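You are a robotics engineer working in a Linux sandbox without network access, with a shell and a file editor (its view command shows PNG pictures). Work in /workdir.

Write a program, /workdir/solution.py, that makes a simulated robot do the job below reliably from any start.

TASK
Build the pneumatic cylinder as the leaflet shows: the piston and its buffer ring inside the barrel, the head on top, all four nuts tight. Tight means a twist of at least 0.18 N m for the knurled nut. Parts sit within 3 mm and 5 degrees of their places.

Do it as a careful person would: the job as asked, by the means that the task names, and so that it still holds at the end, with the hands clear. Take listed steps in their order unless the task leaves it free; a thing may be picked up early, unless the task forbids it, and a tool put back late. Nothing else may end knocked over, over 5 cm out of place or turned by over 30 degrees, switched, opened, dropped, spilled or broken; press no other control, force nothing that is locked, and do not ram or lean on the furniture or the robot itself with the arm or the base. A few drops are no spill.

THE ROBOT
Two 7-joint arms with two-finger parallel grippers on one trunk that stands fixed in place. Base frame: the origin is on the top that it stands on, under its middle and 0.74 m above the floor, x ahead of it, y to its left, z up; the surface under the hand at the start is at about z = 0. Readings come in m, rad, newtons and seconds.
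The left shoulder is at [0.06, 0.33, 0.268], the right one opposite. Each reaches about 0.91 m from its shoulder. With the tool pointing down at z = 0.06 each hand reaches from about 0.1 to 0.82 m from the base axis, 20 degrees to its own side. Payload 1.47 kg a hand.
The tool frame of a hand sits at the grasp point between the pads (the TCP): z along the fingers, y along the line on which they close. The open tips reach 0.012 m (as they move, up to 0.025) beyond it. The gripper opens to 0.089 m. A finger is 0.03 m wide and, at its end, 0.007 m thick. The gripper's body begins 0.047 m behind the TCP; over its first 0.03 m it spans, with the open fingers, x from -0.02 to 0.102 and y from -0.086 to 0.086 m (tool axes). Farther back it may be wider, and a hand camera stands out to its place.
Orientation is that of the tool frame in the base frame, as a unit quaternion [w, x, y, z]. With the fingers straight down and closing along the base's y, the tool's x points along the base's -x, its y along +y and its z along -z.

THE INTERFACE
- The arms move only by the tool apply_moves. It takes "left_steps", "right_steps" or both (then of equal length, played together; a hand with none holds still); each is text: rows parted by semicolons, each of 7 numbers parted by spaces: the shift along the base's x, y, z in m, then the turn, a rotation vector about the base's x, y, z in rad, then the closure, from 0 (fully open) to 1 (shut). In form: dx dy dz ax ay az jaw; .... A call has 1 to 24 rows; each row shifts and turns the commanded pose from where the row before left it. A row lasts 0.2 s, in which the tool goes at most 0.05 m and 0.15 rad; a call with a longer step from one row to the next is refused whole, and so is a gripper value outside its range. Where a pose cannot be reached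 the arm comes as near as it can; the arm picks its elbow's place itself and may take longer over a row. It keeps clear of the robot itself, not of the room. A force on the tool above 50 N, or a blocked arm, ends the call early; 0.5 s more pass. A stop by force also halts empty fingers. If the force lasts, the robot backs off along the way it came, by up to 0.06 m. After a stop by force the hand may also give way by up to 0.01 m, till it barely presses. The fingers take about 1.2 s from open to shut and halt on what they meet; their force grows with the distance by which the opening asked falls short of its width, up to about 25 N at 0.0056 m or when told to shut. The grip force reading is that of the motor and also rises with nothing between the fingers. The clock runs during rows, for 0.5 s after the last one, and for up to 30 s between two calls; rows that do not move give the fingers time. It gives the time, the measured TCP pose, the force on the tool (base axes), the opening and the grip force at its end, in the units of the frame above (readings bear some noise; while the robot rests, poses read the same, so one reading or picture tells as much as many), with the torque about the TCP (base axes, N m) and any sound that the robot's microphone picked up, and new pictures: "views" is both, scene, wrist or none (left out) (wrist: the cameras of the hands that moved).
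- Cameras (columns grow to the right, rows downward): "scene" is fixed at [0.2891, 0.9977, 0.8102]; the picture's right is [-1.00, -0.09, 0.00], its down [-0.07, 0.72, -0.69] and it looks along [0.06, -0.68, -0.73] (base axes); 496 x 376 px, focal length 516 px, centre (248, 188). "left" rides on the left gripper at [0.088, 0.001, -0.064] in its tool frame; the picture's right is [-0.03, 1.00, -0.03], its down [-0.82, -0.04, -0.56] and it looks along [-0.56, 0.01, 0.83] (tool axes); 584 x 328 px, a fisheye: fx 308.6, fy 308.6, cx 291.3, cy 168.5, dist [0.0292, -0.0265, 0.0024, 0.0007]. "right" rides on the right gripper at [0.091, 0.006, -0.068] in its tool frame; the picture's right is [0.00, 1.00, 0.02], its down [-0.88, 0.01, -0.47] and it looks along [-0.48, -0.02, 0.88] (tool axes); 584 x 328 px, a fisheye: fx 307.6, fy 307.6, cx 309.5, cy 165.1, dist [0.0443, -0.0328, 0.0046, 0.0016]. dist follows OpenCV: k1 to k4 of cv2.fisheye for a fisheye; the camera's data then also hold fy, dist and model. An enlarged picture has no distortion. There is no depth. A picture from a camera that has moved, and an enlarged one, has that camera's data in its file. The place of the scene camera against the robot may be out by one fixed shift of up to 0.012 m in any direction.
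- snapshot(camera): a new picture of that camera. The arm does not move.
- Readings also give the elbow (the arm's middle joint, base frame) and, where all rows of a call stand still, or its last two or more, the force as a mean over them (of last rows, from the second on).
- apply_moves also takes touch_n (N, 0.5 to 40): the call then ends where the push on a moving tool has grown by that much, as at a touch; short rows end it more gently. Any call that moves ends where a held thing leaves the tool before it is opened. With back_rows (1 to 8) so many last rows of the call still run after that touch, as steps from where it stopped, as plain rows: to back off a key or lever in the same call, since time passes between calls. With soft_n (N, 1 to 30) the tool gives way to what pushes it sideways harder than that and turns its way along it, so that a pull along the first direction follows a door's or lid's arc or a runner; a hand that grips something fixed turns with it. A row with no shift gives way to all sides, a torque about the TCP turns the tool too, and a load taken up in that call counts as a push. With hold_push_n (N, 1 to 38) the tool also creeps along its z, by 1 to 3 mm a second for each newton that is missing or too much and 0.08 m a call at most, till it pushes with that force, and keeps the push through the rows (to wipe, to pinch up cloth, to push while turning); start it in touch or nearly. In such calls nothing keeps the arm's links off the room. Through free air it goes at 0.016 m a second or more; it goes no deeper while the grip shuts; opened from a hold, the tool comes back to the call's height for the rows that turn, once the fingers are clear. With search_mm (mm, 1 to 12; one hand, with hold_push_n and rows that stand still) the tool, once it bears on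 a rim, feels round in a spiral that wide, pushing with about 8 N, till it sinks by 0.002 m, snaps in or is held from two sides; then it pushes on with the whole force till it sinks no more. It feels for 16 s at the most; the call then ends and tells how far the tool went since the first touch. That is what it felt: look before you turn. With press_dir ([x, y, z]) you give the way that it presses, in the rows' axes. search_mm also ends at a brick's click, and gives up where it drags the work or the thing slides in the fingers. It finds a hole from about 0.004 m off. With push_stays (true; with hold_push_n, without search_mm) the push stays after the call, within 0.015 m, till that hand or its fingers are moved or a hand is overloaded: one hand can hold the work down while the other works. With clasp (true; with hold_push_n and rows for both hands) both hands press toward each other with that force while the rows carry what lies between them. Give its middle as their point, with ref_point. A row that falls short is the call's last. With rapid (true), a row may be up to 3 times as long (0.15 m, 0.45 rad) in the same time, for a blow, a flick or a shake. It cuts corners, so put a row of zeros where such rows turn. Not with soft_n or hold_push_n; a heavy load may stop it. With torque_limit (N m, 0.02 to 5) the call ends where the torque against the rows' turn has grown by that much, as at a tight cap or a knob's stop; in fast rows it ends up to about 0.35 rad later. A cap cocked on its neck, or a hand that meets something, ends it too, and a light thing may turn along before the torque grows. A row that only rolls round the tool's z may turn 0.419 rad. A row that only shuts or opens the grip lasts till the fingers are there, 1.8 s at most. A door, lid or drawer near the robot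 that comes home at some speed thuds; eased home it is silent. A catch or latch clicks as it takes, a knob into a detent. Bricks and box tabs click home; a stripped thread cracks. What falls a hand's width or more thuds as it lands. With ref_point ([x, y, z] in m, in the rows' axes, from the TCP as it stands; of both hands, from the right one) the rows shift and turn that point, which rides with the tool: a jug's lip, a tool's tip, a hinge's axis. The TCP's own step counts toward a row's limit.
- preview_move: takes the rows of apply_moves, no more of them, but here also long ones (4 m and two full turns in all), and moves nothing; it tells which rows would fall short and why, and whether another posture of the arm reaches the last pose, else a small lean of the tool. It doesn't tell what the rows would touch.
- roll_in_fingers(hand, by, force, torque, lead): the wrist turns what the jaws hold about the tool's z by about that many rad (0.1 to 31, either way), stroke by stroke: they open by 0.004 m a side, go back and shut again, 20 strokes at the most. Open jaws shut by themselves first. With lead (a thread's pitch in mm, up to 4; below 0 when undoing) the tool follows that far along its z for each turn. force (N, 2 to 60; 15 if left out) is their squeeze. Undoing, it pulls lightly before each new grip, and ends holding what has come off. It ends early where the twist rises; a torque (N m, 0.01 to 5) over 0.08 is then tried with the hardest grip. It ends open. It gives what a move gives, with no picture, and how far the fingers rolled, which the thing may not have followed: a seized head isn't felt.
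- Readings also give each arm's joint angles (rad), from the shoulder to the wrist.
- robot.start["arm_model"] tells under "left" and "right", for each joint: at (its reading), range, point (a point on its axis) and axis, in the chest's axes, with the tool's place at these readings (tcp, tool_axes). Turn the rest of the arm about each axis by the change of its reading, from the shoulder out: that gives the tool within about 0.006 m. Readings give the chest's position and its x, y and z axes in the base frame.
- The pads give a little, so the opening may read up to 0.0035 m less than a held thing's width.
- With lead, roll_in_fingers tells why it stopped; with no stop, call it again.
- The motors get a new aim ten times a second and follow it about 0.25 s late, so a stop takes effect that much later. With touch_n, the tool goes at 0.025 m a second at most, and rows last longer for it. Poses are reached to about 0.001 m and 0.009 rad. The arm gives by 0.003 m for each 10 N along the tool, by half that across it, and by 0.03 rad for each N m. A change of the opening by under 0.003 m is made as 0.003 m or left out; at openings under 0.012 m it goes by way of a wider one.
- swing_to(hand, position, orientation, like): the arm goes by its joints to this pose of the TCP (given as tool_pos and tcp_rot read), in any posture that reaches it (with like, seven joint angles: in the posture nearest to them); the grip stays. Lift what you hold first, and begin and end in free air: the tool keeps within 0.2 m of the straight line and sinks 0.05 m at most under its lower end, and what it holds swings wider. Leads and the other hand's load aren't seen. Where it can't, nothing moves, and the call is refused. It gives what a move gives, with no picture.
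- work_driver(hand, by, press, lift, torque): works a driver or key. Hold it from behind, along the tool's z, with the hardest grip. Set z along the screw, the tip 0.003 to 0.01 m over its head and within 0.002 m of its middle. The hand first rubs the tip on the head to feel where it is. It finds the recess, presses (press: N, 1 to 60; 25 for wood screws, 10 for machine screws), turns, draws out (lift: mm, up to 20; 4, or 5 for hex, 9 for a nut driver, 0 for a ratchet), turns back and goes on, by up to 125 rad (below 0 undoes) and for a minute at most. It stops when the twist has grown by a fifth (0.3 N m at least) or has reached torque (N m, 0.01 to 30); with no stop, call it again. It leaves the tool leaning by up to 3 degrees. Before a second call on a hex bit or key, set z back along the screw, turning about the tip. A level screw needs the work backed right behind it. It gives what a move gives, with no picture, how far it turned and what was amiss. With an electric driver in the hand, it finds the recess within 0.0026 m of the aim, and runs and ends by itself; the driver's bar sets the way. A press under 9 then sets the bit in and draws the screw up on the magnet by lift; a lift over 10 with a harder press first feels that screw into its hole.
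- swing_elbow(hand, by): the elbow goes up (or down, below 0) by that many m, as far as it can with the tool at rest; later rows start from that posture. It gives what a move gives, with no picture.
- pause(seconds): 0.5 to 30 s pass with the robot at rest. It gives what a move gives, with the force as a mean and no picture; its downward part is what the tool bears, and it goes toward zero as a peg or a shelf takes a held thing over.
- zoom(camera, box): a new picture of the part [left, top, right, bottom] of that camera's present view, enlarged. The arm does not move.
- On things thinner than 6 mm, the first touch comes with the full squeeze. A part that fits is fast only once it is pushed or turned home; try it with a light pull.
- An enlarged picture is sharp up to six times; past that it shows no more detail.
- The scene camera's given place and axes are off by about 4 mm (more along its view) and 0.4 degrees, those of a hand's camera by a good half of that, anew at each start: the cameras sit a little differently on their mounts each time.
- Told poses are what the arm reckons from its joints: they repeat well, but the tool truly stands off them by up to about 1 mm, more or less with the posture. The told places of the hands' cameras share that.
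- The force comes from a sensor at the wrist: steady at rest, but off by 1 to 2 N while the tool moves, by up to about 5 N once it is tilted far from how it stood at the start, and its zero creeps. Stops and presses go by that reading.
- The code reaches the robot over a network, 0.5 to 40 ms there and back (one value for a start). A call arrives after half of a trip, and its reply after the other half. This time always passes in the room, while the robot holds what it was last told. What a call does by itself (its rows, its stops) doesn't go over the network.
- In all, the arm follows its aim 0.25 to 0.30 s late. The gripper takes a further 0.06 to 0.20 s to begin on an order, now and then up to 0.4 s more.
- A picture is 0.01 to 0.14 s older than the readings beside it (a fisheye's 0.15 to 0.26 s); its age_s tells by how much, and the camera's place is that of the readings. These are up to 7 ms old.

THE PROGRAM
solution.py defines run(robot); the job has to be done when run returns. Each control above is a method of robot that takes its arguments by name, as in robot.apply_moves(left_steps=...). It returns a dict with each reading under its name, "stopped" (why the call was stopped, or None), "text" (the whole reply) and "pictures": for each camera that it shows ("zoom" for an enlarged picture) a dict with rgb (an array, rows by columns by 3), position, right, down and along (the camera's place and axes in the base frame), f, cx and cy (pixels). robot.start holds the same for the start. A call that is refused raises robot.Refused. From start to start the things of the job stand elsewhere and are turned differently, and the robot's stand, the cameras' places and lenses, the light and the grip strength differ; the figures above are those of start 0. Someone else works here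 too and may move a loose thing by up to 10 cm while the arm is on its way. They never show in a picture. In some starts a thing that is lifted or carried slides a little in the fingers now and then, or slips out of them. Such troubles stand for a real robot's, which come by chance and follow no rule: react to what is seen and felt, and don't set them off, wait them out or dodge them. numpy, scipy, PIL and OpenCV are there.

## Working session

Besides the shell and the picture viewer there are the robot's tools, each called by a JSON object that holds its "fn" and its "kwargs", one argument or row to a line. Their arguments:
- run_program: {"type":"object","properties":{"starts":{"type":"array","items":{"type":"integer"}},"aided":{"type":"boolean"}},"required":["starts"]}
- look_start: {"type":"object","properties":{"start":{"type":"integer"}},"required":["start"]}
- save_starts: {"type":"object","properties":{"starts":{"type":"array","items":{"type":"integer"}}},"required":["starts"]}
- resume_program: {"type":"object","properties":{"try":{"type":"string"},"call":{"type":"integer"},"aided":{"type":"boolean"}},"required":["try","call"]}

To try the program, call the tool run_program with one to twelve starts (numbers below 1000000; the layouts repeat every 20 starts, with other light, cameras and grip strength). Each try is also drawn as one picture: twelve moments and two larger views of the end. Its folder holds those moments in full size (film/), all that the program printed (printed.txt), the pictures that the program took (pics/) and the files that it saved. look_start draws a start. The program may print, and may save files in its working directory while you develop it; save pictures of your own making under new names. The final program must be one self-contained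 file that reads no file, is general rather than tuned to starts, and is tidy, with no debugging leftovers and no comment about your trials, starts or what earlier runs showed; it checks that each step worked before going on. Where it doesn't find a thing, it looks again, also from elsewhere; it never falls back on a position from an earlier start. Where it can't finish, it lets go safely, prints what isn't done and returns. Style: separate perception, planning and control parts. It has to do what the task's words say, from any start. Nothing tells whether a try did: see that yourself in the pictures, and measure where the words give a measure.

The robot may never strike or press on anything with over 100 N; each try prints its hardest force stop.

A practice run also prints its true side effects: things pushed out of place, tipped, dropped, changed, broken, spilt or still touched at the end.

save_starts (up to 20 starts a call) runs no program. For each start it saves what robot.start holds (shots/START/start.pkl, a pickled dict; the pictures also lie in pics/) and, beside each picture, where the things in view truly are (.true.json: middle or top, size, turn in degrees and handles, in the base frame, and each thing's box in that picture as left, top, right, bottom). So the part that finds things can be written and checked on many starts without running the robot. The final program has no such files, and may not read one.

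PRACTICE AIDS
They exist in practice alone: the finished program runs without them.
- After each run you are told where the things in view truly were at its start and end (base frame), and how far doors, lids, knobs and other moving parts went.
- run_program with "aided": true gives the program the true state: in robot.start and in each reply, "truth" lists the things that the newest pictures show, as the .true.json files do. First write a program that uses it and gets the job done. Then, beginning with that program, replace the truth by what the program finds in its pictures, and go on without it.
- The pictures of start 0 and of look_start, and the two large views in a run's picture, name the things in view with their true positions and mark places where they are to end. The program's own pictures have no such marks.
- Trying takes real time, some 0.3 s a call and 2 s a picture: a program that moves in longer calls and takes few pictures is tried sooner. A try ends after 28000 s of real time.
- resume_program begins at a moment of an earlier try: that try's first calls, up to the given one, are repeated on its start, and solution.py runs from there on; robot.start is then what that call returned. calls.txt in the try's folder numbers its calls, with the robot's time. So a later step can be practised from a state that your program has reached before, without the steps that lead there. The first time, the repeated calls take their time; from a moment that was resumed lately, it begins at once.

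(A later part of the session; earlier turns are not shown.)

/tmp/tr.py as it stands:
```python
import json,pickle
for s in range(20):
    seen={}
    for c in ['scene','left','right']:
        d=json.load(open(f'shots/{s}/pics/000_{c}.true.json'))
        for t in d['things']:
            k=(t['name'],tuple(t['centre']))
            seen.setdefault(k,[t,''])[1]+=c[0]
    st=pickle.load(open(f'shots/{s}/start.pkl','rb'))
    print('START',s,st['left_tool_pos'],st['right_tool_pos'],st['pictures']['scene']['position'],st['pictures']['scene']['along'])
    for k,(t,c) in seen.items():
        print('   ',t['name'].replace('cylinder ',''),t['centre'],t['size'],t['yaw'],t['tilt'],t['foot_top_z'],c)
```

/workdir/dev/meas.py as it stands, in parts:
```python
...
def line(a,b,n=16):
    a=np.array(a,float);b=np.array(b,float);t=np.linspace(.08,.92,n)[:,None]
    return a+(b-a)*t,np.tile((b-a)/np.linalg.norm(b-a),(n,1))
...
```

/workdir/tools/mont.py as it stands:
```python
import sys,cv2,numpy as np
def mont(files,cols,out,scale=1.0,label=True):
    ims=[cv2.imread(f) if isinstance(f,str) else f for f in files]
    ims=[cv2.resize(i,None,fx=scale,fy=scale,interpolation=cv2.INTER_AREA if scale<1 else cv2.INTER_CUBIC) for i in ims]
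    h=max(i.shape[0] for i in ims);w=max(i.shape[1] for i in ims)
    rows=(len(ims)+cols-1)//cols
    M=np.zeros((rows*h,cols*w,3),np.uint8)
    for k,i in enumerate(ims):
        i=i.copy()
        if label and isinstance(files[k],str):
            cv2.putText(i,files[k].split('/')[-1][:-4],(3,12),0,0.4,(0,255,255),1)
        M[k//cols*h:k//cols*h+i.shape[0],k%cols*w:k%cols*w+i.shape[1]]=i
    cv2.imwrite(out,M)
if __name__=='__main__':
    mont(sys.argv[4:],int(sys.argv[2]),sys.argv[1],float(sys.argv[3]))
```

View /tmp/m.png

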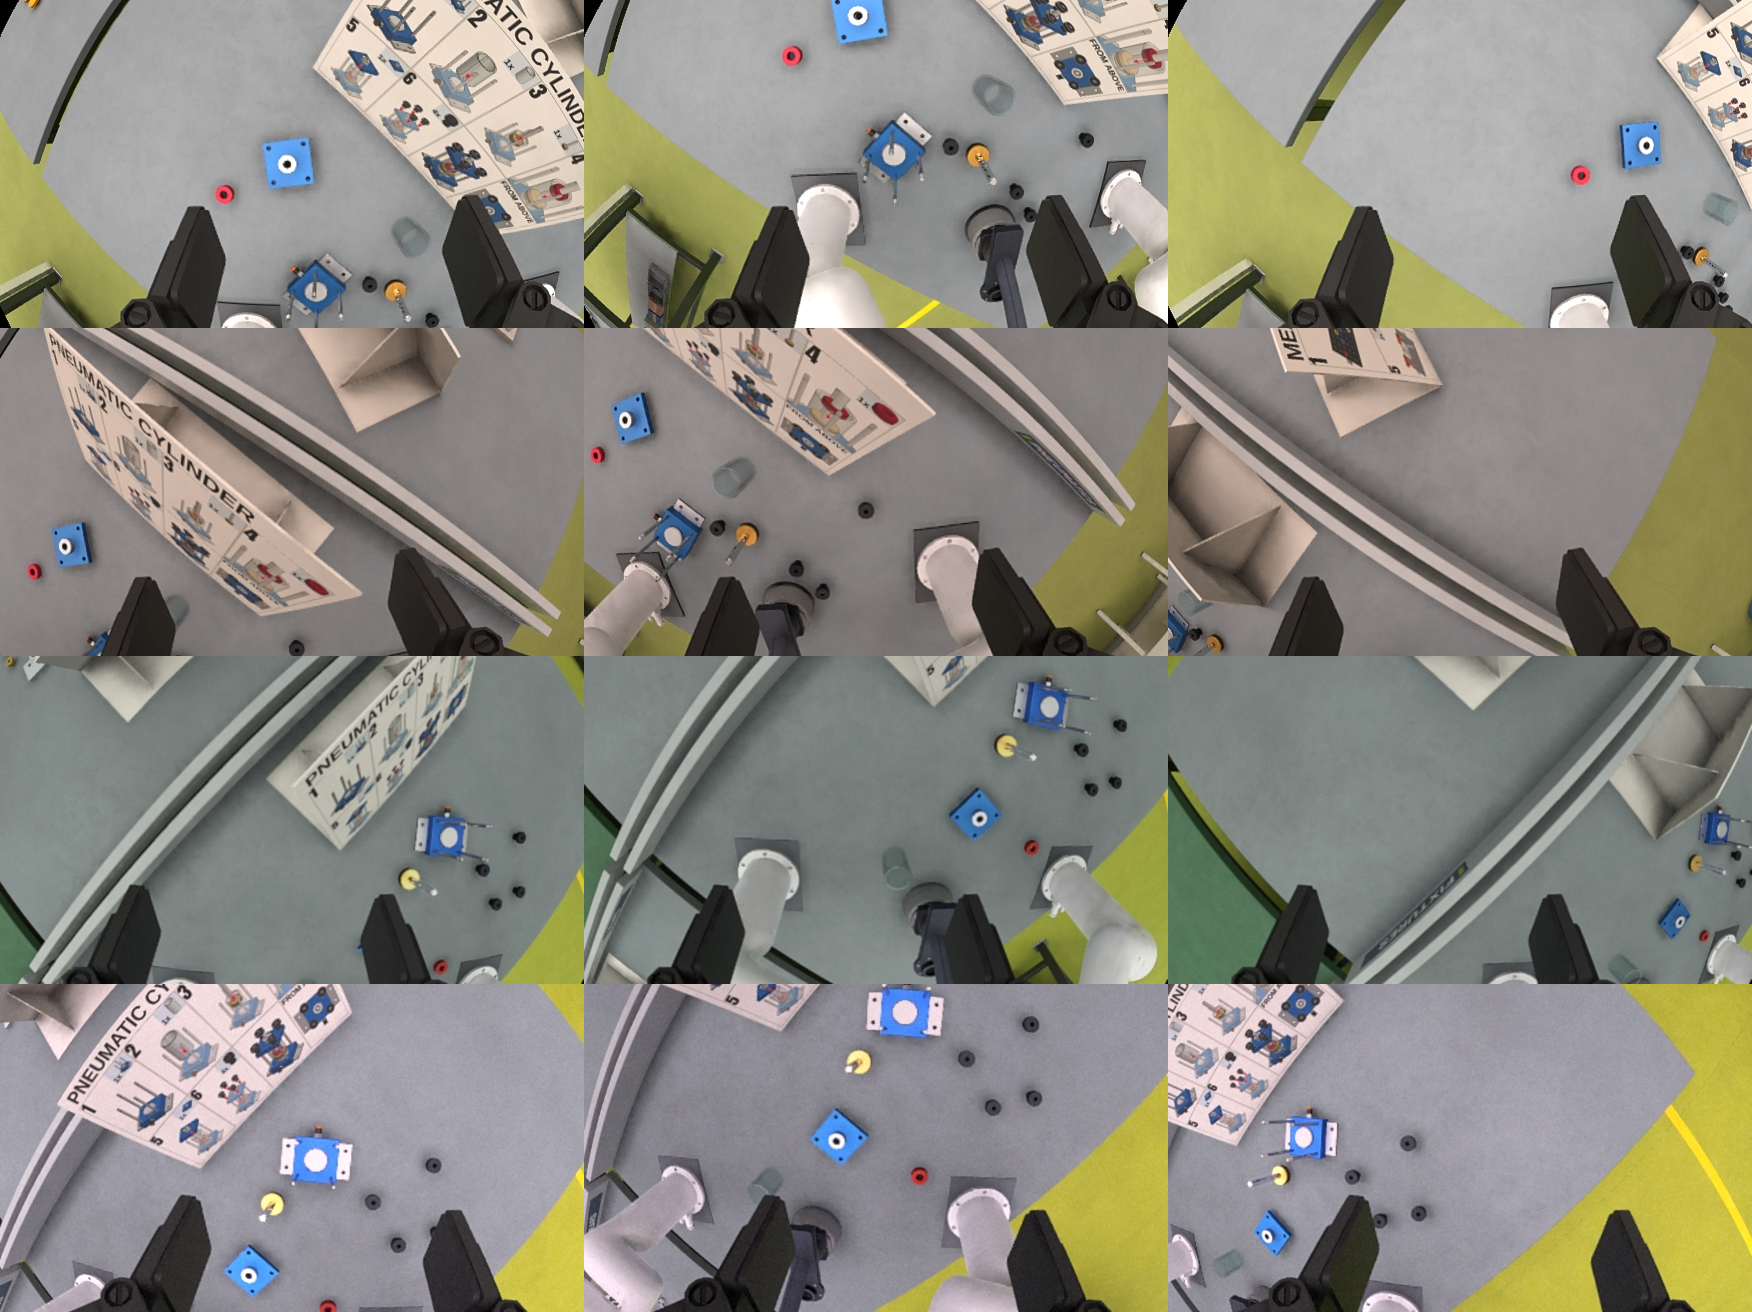

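```bash
cd /workdir && ls && ls dev tools runs && cat dev/plib.py
```

```text
dev
pics
runs
shots
solution.py
start0
tools
dev:
meas.py
p1.py
p2.py
p3.py
p4.py
p5.py
p6.py
plib.py

runs:
002_start6
003_start0
005_start0
006_start0
007_start0
008_start0
009_start0
010_start0
011_start0
012_start1
012_start6
012_start7
012_start9

tools:
mont.py
pk.py
tr.py
import numpy as np, cv2, pickle, time
from scipy.spatial.transform import Rotation as Rot
def Rq(q): return Rot.from_quat([q[1],q[2],q[3],q[0]]).as_matrix()
def Rz(a): return Rot.from_rotvec([0,0,a]).as_matrix()
DOWN=np.diag([-1.,1,-1])
def down(yaw,pitch=0.): return Rz(yaw)@DOWN@Rot.from_rotvec([0,pitch,0]).as_matrix()
def proj(p,X):
    X=np.atleast_2d(X)-p['position']
    c=np.stack([X@p['right'],X@p['down'],X@p['along']],1)
    if 'dist' in p:
        r=np.hypot(c[:,0],c[:,1]);th=np.arctan2(r,c[:,2]);k=p['dist']
        td=th*(1+k[0]*th**2+k[1]*th**4+k[2]*th**6+k[3]*th**8)
        s=td/np.maximum(r,1e-9)
    else: s=1/c[:,2]
    return np.stack([p['cx']+p['f']*c[:,0]*s,p['cy']+p['f']*c[:,1]*s],1)
class Arm:
    def __init__(s,robot,h):
        s.r=robot;s.h=h;s.upd(robot.start);s.jaw=max(0,1-s.gap/0.089) if s.last[h+'_finger_force']<5 else 1.
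    def upd(s,r):
        s.last=r;h=s.h
        s.p=np.array(r[h+'_tool_pos']);s.R=Rq(r[h+'_tcp_rot']);s.F=np.array(r[h+'_contact_force']);s.gap=r[h+'_finger_gap']
        s.T=np.array(r[h+'_torque']);s.q=np.array(r[h+'_joint angles'])
        return r
    def show(s,tag=''):
        r=s.last
        extra=[l for l in r['text'].split('\n') if not l.startswith(('left_','right_','chest','t:','left joints','right joints'))]
        print(tag,'t',r['t'],'p',s.p,'rv',np.round(Rot.from_matrix(s.R@DOWN).as_rotvec(),3),'F',s.F,'T',s.T,'gap',s.gap,r[s.h+'_finger_force'],r['stopped'],extra)
    def rows(s,rows,**kw):
        txt=';'.join(' '.join('%.6f'%v for v in r) for r in rows)
        s.jaw=rows[-1][6]
        return s.upd(s.r.apply_moves(**{s.h+'_steps':txt},**kw))
    def go(s,p=None,R=None,jaw=None,step=0.04,rstep=0.14,**kw):
        p=s.p if p is None else np.array(p);R=s.R if R is None else R;jaw=s.jaw if jaw is None else jaw
        d=p-s.p;w=Rot.from_matrix(R@s.R.T).as_rotvec()
        n=int(max(1,np.ceil(np.linalg.norm(d)/step),np.ceil(np.linalg.norm(w)/rstep)))
        row=[*(d/n),*(w/n),jaw]
        while n>0:
            r=s.rows([row]*min(n,24),**kw);n-=24
            if r['stopped']: break
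        return r
    def grip(s,jaw): return s.rows([[0]*6+[jaw]])
    def open_to(s,g): return s.grip(1-g/0.089)
    def zoom_at(s,X,rad,pic=None):
        p=pic or s.r.snapshot(camera=s.h)['pictures'][s.h]
        uv=proj(p,X)[0];k=rad/np.linalg.norm(np.array(X)-p['position'])*p['f']
        box=[int(max(0,uv[0]-k)),int(max(0,uv[1]-k)),int(min(584,uv[0]+k)),int(min(328,uv[1]+k))]
        return s.r.zoom(camera=s.h,box=box)['pictures']['zoom'],p
    def view(s,X,dist,yaw,pitch=0.):
        R=down(yaw,pitch)
        cam=np.array([0.09,0,-0.066]);al=np.array([-0.45,0,0.893])
        return s.go(np.array(X)-R@(cam+al*dist),R)
def truth(r):
    T={}
    for t in r['truth']:
        T.setdefault(t['name'].split()[-1],[]).append(t)
    return T
def tool(h,pitch=0.): return Rz(h)@np.diag([1.,-1,-1])@Rot.from_rotvec([0,pitch,0]).as_matrix()
def quat(R):
    q=Rot.from_matrix(R).as_quat();return [float(q[3]),*map(float,q[:3])]
def unwind(A,side):
    A.go([A.p[0],A.p[1],0.42])
    tw=A.q[6]*side;az=np.arctan2(A.p[1]-.33*side,A.p[0]-.06)
    h=np.arctan2(A.R[1,0],A.R[0,0]);h+=2*np.pi*np.round((tw+az-h)/2/np.pi)
    n=int(np.ceil(abs(h)/.41));A.rows([[0,0,0,0,0,-h/n,0]]*n)
```

```bash
cd /workdir && cat dev/meas.py && cat dev/p3.py && cat dev/p6.py
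```

```text
import sys; sys.path.insert(0,'/workdir/dev'); sys.path.insert(0,'/workdir/tools')
from plib import *
from mont import mont
from scipy.optimize import least_squares
from scipy.ndimage import map_coordinates, gaussian_filter
def cam(p,c):
    A=np.stack([p['right'],p['down'],p['along']],1)
    u,_,vt=np.linalg.svd(A);A=u@vt
    q=dict(p);q['position']=p['position']+A@c[:3]*1e-3
    A=A@Rot.from_rotvec(c[3:6]*1e-3).as_matrix()
    q['right'],q['down'],q['along']=A.T
    return q
def circ(cx,cy,z,r,n=48,a0=0,a1=2*np.pi):
    a=np.linspace(a0,a1,n,endpoint=False)
    return np.stack([cx+r*np.cos(a),cy+r*np.sin(a),z+0*a],1),np.stack([-np.sin(a),np.cos(a),0*a],1)
def line(a,b,n=16):
    a=np.array(a,float);b=np.array(b,float);t=np.linspace(.08,.92,n)[:,None]
    return a+(b-a)*t,np.tile((b-a)/np.linalg.norm(b-a),(n,1))
def edges(p,P,T,reach,pol=0):
    uv=proj(p,P);t=proj(p,P+T*1e-4)-uv;t/=np.linalg.norm(t,axis=1)[:,None];n=np.stack([-t[:,1],t[:,0]],1)
    s=np.arange(-reach-1,reach+1.01,.25)
    if 'sm' not in p: p['sm']=gaussian_filter(p['rgb'].astype(float),(.7,.7,0))
    pr=0
    for k in(-1,0,1):
        xy=uv[:,None]+n[:,None]*s[None,:,None]+k*t[:,None]
        pr=pr+np.stack([map_coordinates(p['sm'][...,c],[xy[...,1]-.5,xy[...,0]-.5],order=1,mode='nearest') for c in range(3)],-1)/3
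    g=pr[:,4:]-pr[:,:-4];s=s[2:-2]
    m=np.linalg.norm(g,axis=-1)
    if pol: m=m*(pol*g.sum(-1)<0)
    i=m.argmax(1);ok=(i>1)&(i<len(s)-2)&(m.max(1)>4)
    w=np.clip(m-.6*m.max(1)[:,None],0,None)*(abs(s[None]-s[i][:,None])<1.6)
    o=(w*s).sum(1)/(w.sum(1)+1e-9)
    return uv+n*o[:,None],n,ok
def fit(pics,model,par,c0,fitcam=False,reaches=(8,4,2,2),fixed=(),out='/tmp/m.png'):
    keys=[k for k in par if k not in fixed];x=np.array([par[k] for k in keys]+list(c0),float)
    def curves(x,p):
        g=dict(par);g.update(zip(keys,x));q=cam(p,x[-6:] if fitcam else np.array(c0))
        R=Rz(np.radians(g.get('yaw',0)));o=np.array([g['x'],g['y'],g['z']])
        eye=R.T@(q['position']*1e3-o)
        return q,[((P@R.T+o)*1e-3,T@R.T,pol) for (P,T),pol in model(g,eye)]
    for p in pics: p['sm']=gaussian_filter(p['rgb'].astype(float),(.7,.7,0))
    for reach in reaches:
        E=[]
        for p in pics:
            q,cs=curves(x,p);E.append([edges(q,P,T,reach,pol) for P,T,pol in cs])
        def res(x):
            r=[]
            for p,e in zip(pics,E):
                q,cs=curves(x,p)
                for (P,T,_),(uv,n,ok) in zip(cs,e): r.append((((proj(q,P)-uv)*n).sum(1))[ok])
            r.append(x[-6:]/np.array([2,2,3,4,4,4])*.5)
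            r.append((x[:-6]-x0[:-6])*.02)
            return np.concatenate(r)
        x0=x.copy()
        s=least_squares(res,x,loss='cauchy',f_scale=max(.4,reach/5));x=s.x
    print('med res',np.median(abs(s.fun)),len(s.fun))
    print({k:round(float(v),2) for k,v in zip(keys,x)},np.round(x[-6:],2))
    ims=[]
    for p in pics:
        q,cs=curves(x,p);im=np.ascontiguousarray(p['rgb'][...,::-1])
        for P,T,_ in cs:
            for u,v in proj(q,P): cv2.circle(im,(int((u-.5)*16),int((v-.5)*16)),12,(0,255,0),-1,cv2.LINE_AA,4)
        ims.append(im)
    mont(ims,min(len(ims),4) if len(ims)!=4 else 2,out)
    g=dict(par);g.update(zip(keys,x))
    return g,x[-6:]
S=0.9456e-3
def tip(g): return 0.012+np.sqrt(0.055**2-(0.0355-(0.089-g)/2)**2)-0.042
def fine(L,p,R):
    for i in range(5):
        L.go(p,R);L.upd(L.r.pause(seconds=0.5))
        e=np.array(p)-L.p
        print('   fine',np.round(e*1e3,1),np.round(Rot.from_matrix(R@L.R.T).as_rotvec()*1e3))
        if np.hypot(*e[:2])<0.00035: break
def run(robot):
    L=Arm(robot,'left');Rr=Arm(robot,'right');pics={}
    Rr.go([0.25,-0.45,0.35],down(-0.9))
    B=np.array([.4013,.5234]);by=np.radians(110.15);yaw=by-np.pi
    def shot(n,X,rad):
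        z,p=L.zoom_at(X,rad);pics[n]=dict(z,tp=L.p,tR=L.R,gap=L.gap);pics[n+'_full']=p
    def pick(xy,top,depth,w,yw):
        L.go([L.p[0],L.p[1],0.2]);L.go([*xy,0.2],down(yw),jaw=max(0,1-(w*S+0.02)/0.089))
        z=(top-depth)*S+tip(w*S)
        fine(L,[*xy,z],down(yw));L.grip(1);L.show('grip')
        L.go([*xy,z+0.15]);L.upd(robot.pause(seconds=0.5));L.show('lift')
        return z
    def place(n,xy,z0,zent,zseat,w,press=8):
        L.go([*xy,L.p[2]],down(yaw))
        fine(L,[*xy,z0+(zent+25)*S],down(yaw));shot(n+'_hi',L.p+[0,0,-0.05],0.07)
        fine(L,[*xy,z0+(zent+5)*S],down(yaw));shot(n+'_lo',L.p+[0,0,-0.04],0.06)
        L.go([*xy,z0+(zseat-2)*S],step=0.004,touch_n=press);L.show('down')
        print('   vs seat',np.round((L.p-[*xy,z0+zseat*S])*1e3,1))
    def release(w):
        L.open_to(w*S+0.008);L.show('open');L.go([L.p[0],L.p[1],0.2])
    z=pick([.5806,.5626],70,24,48,yaw);place('barrel',B,z,28,22,48);release(48)
    z=pick([.32006,.137],104,28,12,yaw);place('piston',B,z,92,28,12);release(12)
    z=pick([.3312,.24875],14,9,30,yaw);place('ring',B,z,132,92,30);release(30)
    z=pick([.4982,.4044],31,12,28,np.radians(-58.02));place('head',B,z,132,87,28);release(28)
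    L.view([*B,0.07],0.22,yaw);robot.pause(seconds=0.5);shot('headon',[*B,0.07],0.08)
    z=pick([.32,.33385],25,8.5,26,yaw)
    rod=B+(Rz(by)@[27*S,27*S,0])[:2]
    place('nut',rod,z,111.3,104,26,press=3)
    shot('nut_on',L.p+[0,0,-0.03],0.035)
    for i in range(3):
        r=L.upd(robot.roll_in_fingers(hand='left',by=31,force=15,torque=0.25,lead=1.0));L.show('roll')
        print(L.q)
        robot.pause(seconds=0.5);shot('nut_r%d'%i,L.p+[0,0,-0.03],0.035)
        if 'twist' in r['text'] or r['stopped']: break
    L.go([L.p[0],L.p[1],0.2])
    L.view([*B,0.07],0.22,yaw);robot.pause(seconds=0.5);shot('nuton',[*B,0.07],0.08)
    pickle.dump(pics,open('pics.pkl','wb'))
def run(robot):
    arms=[(Arm(robot,'left'),1),(Arm(robot,'right'),-1)];pics={}
    for A,s in arms: unwind(A,s)
    for k,(p,h,pitch) in enumerate([((0.42,0.17,0.42),0,0.5),((0.32,0.17,0.42),0,0.15),((0.42,0.50,0.42),0,0.45)]):
        for A,s in arms[::1 if arms[0][0].p[1]<-arms[1][0].p[1] else -1]:
            A.go([p[0],p[1]*s,p[2]],tool(h*s,pitch));print(A.h,A.q,A.last[A.h+'_elbow'],A.last['stopped'],'reach' in A.last['text'])
        r=robot.pause(seconds=0.5)
        for A,s in arms:
            A.upd(r)
            pic=robot.snapshot(camera=A.h)['pictures'][A.h];pics['%s%d'%(A.h,k)]=dict(pic,tp=A.p,tR=A.R,gap=A.gap)
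            if k==2:
                for j in(1,-1):
                    pics['%sfinger%d'%(A.h,j)]=dict(A.zoom_at(A.p+A.R@[0.003,j*0.05,0.0],0.026,pic)[0],tp=A.p,tR=A.R,gap=A.gap)
    pics['truth']=robot.start['truth']
    pickle.dump(pics,open('pics.pkl','wb'))
```

```bash
cd /workdir && cat tools/mont.py tools/pk.py tools/tr.py && ls runs/012_start1 && python3 -c "
import pickle
d=pickle.load(open('runs/012_start1/pics.pkl','rb'))
for t in d['truth']: print(t)
s=pickle.load(open('shots/1/start.pkl','rb'))
print(s.keys()); print(s['text']); print(s['arm_model'])
"
```

```text
import sys,cv2,numpy as np
def mont(files,cols,out,scale=1.0,label=True):
    ims=[cv2.imread(f) if isinstance(f,str) else f for f in files]
    ims=[cv2.resize(i,None,fx=scale,fy=scale,interpolation=cv2.INTER_AREA if scale<1 else cv2.INTER_CUBIC) for i in ims]
    h=max(i.shape[0] for i in ims);w=max(i.shape[1] for i in ims)
    rows=(len(ims)+cols-1)//cols
    M=np.zeros((rows*h,cols*w,3),np.uint8)
    for k,i in enumerate(ims):
        i=i.copy()
        if label and isinstance(files[k],str):
            cv2.putText(i,files[k].split('/')[-1][:-4],(3,12),0,0.4,(0,255,255),1)
        M[k//cols*h:k//cols*h+i.shape[0],k%cols*w:k%cols*w+i.shape[1]]=i
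    cv2.imwrite(out,M)
if __name__=='__main__':
    mont(sys.argv[4:],int(sys.argv[2]),sys.argv[1],float(sys.argv[3]))
import sys,pickle,cv2,numpy as np
sys.path.insert(0,'/workdir/tools')
from mont import mont
P=pickle.load(open(sys.argv[1],'rb'))
ims=[]
for k in sys.argv[4:]:
    im=np.ascontiguousarray(P[k]['rgb'][...,::-1]);cv2.putText(im,k,(3,14),0,.5,(0,255,255),1);ims.append(im)
mont(ims,int(sys.argv[2]),'/tmp/m.png',float(sys.argv[3]))
import json,pickle,sys
for s in sys.argv[1:]:
    d=json.load(open(f'shots/{s}/pics/000_scene.true.json'))
    st=pickle.load(open(f'shots/{s}/start.pkl','rb'))
    print('START',s,st['left_tool_pos'],st['right_tool_pos'],st['pictures']['scene']['position'],d['things'][0]['size'],d['things'][0]['foot_top_z'][0])
    print('   ','; '.join('%s %s %s %d%s'%(t['name'].split()[-1],t['centre'][0],t['centre'][1],t['yaw'],' TILT%s'%t['tilt'] if t['tilt'] else '') for t in d['things']))
calls.txt
film
film.png
pics
pics.pkl
printed.txt
solution.py
{'name': 'cylinder base', 'centre': [0.185, 0.092, 0.055], 'size': [0.119, 0.093, 0.114], 'yaw': -54.0, 'tilt': 0, 'foot_top_z': [-0.002, 0.112]}
{'name': 'cylinder barrel', 'centre': [0.478, 0.419, 0.034], 'size': [0.049, 0.049, 0.072], 'yaw': -155.0, 'tilt': 0, 'foot_top_z': [-0.002, 0.07]}
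{'name': 'piston', 'centre': [0.265, -0.166, 0.051], 'size': [0.039, 0.039, 0.106], 'yaw': 65.0, 'tilt': 0, 'foot_top_z': [-0.002, 0.105]}
{'name': 'buffer ring', 'centre': [0.545, 0.225, 0.005], 'size': [0.031, 0.031, 0.014], 'yaw': -96.0, 'tilt': 0, 'foot_top_z': [-0.002, 0.013]}
{'name': 'cylinder head', 'centre': [0.361, 0.32, 0.014], 'size': [0.074, 0.074, 0.032], 'yaw': 161.0, 'tilt': 0, 'foot_top_z': [-0.002, 0.03]}
{'name': 'knurled nut', 'centre': [0.332, -0.095, 0.011], 'size': [0.027, 0.027, 0.026], 'yaw': -128.0, 'tilt': 0, 'foot_top_z': [-0.002, 0.024]}
{'name': 'knurled nut', 'centre': [0.287, 0.188, 0.011], 'size': [0.027, 0.027, 0.026], 'yaw': -39.0, 'tilt': 0, 'foot_top_z': [-0.002, 0.024]}
{'name': 'knurled nut', 'centre': [0.422, 0.272, 0.011], 'size': [0.027, 0.027, 0.026], 'yaw': -21.0, 'tilt': 0, 'foot_top_z': [-0.002, 0.024]}
{'name': 'knurled nut', 'centre': [0.305, -0.019, 0.011], 'size': [0.027, 0.027, 0.026], 'yaw': -163.0, 'tilt': 0, 'foot_top_z': [-0.002, 0.024]}
{'name': 'cylinder leaflet', 'centre': [0.569, 0.01, 0.129], 'size': [0.415, 0.19, 0.262], 'yaw': -139.0, 'tilt': 0, 'foot_top_z': [-0.002, 0.26]}
dict_keys(['stopped', 'text', 't', 'left_tool_pos', 'left_tcp_rot', 'left_contact_force', 'left_torque', 'left_finger_gap', 'left_finger_force', 'left_joint angles', 'left_elbow', 'right_tool_pos', 'right_tcp_rot', 'right_contact_force', 'right_torque', 'right_finger_gap', 'right_finger_force', 'right_joint angles', 'right_elbow', 'chest position', 'chest axes', 'pictures', 'arm_model'])
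t: 0.0
left_tool_pos: [0.4719, 0.4075, 0.3055]
left_tcp_rot: [0.0, 0.0, 1.0, 0.0]
left_contact_force: [0.0, 0.0, 0.0]
left_torque: [0.0, 0.0, 0.0]
left_finger_gap: 0.0888
left_finger_force: 0.0
left_joint angles: [-0.787, -0.241, 0.536, 2.032, 0.126, 1.319, 2.847]
left_elbow: [0.061, 0.293, 0.5631]
right_tool_pos: [0.4615, -0.0378, 0.3458]
right_tcp_rot: [0.0, 0.0, 1.0, 0.0]
right_contact_force: [0.0, 0.0, 0.0]
right_torque: [0.0, 0.0, 0.0]
right_finger_gap: 0.0888
right_finger_force: 0.1
right_joint angles: [0.494, 0.063, 0.141, 1.63, -0.009, 1.449, -2.506]
right_elbow: [0.1188, -0.2901, 0.557]
chest position: [0.0, 0.0001, 0.2682]
chest axes: [[1.0, 0.0, 0.0], [0.0, 1.0, 0.0], [0.0, 0.0, 1.0]]
{'left': {'at': [-0.78662, -0.23998, 0.53634, 2.03226, 0.12584, 1.31877, 2.84663], 'range': [[-3.05433, 3.05433], [-2.02458, 2.05949], [-3.05433, 3.05433], [-0.05236, 3.15905], [-3.05433, 3.05433], [-1.65806, 3.10669], [-3.05433, 3.05433]], 'point': [[0.06, 0.33, 0.0], [0.06, 0.33, 0.0], [0.0108, 0.2807, 0.2846], [0.0608, 0.2928, 0.2954], [0.3993, 0.3853, 0.2843], [0.3993, 0.3853, 0.2843], [0.472, 0.4074, 0.1873]], 'axis': [[0.0, 0.0, -1.0], [-0.7079, 0.7063, 0.0], [0.1679, 0.1683, -0.9713], [-0.258, 0.9585, 0.1215], [-0.9267, -0.2811, 0.2496], [-0.2903, 0.9569, 0.0], [0.0002, 0.0001, 1.0]], 'slides': [False, False, False, False, False, False, False], 'tcp': [0.472, 0.4074, 0.0375], 'tool_axes': [[-1.0, 0.0005, 0.0002], [0.0005, 1.0, -0.0001], [-0.0002, -0.0001, -1.0]]}, 'right': {'at': [0.4948, 0.06353, 0.1405, 1.62961, -0.00908, 1.44862, -2.50559], 'range': [[-3.05433, 3.05433], [-2.02458, 2.05949], [-3.05433, 3.05433], [-0.05236, 3.15905], [-3.05433, 3.05433], [-1.65806, 3.10669], [-3.05433, 3.05433]], 'point': [[0.06, -0.33, 0.0], [0.06, -0.33, 0.0], [0.0764, -0.3212, 0.2924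], [0.1185, -0.2901, 0.2891], [0.4, -0.0831, 0.3245], [0.4, -0.0831, 0.3245], [0.4612, -0.0379, 0.2275]], 'axis': [[0.0, 0.0, 1.0], [-0.4748, 0.8801, 0.0], [0.0559, 0.0302, 0.998], [-0.5931, 0.8051, 0.0089], [0.7985, 0.5896, -0.1214], [-0.594, 0.8044, -0.0001], [0.0004, 0.0002, -1.0]], 'slides': [False, False, False, False, False, False, False], 'tcp': [0.4613, -0.0379, 0.0777], 'tool_axes': [[-1.0, -0.0001, -0.0004], [-0.0001, 1.0, 0.0002], [0.0004, 0.0002, -1.0]]}}
```

```bash
cd /workdir && python3 tools/pk.py runs/012_start6/pics.pkl 2 1.3 left0 right0 left1 right1 left2 right2
```

```text
(no output)
```

View /tmp/m.png

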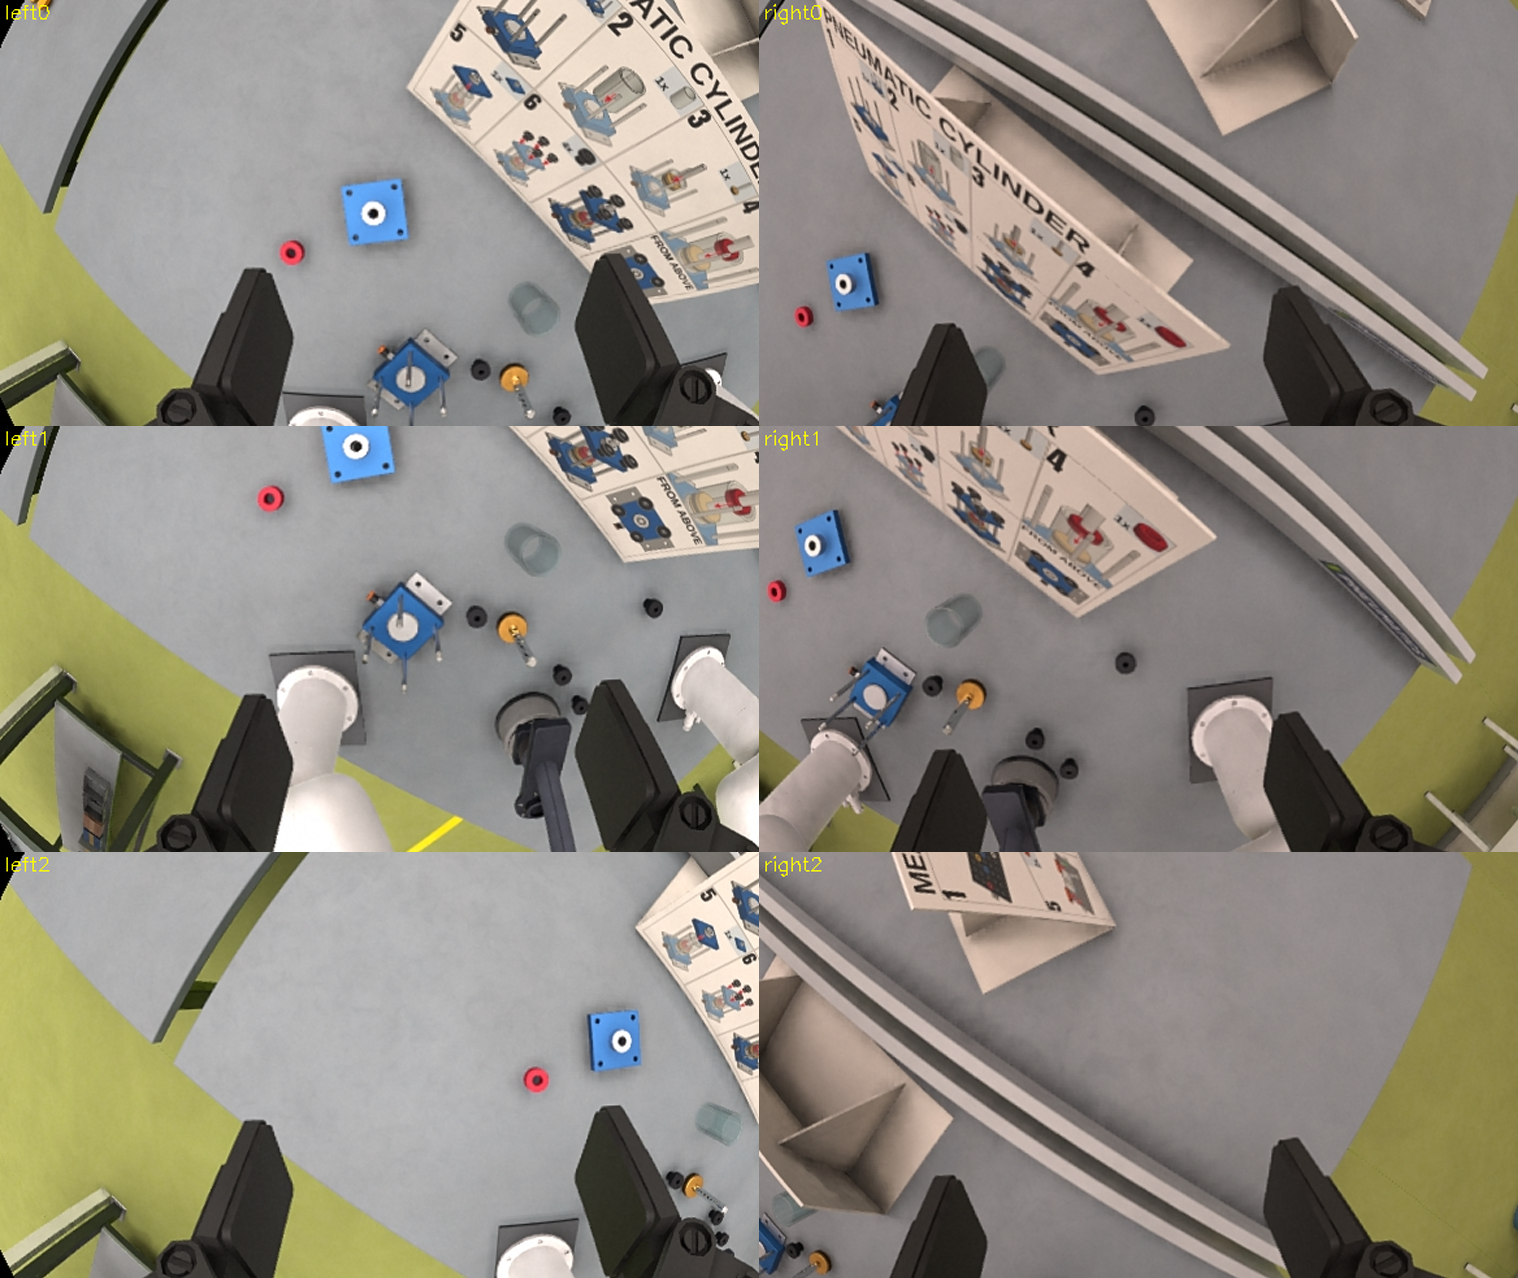

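```bash
cd /workdir && cat > tools/lay.py <<'E'
import json,glob,numpy as np,cv2,pickle
def things(s):
    T={}
    out=[]
    for st in [s,s+20,s+40,s+60]:
        for f in glob.glob(f'/workdir/shots/{st}/pics/*.true.json'):
            for t in json.load(open(f))['things']:
                if not any(o['name']==t['name'] and np.hypot(o['centre'][0]-t['centre'][0],o['centre'][1]-t['centre'][1])<.01 for o in out): out.append(t)
    return out
if __name__=='__main__':
    ims=[]
    L={}
    for s in range(20):
        im=np.full((330,480,3),255,np.uint8)
        k=330
        P=lambda x,y:(int(240-y*k),int(290-x*k))
        for y in(.33,-.33): cv2.circle(im,P(.06,y),int(.065*k),(0,0,0),1)
        cv2.circle(im,P(0,0),int(.05*k),(0,0,0),1)
        for x in(.2,.4,.6): cv2.line(im,P(x,-.7),P(x,.7),(230,230,230))
        for y in(-.4,-.2,0,.2,.4): cv2.line(im,P(0,y),P(.8,y),(230,230,230))
        T=things(s);L[s]=T
        for t in T:
            n=t['name'].split()[-1];c=t['centre']
            col={'base':(255,0,0),'barrel':(160,160,0),'piston':(0,180,255),'ring':(0,0,255),'head':(255,150,100),'nut':(0,0,0)}.get(n,(120,120,120))
            if n in('barrel','piston','ring','nut'): cv2.circle(im,P(*c[:2]),int(t['size'][0]/2*k),col,-1)
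            else:
                a=np.radians(t['yaw']);R=np.array([[np.cos(a),-np.sin(a)],[np.sin(a),np.cos(a)]])
                pts=[P(*(np.array(c[:2])+R@(np.array(d)*t['size'][:2]/2))) for d in[(1,1),(1,-1),(-1,-1),(-1,1)]]
                cv2.polylines(im,[np.array(pts)],True,col,2)
        cv2.putText(im,'%d n=%d'%(s,len(T)),(5,20),0,.6,(0,0,0),1);cv2.rectangle(im,(0,0),(479,329),(0,0,0),1)
        ims.append(im)
    pickle.dump(L,open('/workdir/dev/layouts.pkl','wb'))
    import sys;sys.path.insert(0,'/workdir/tools');from mont import mont
    mont(ims,4,'/tmp/m.png')
E
python3 tools/lay.py
```

```text
(no output)
```

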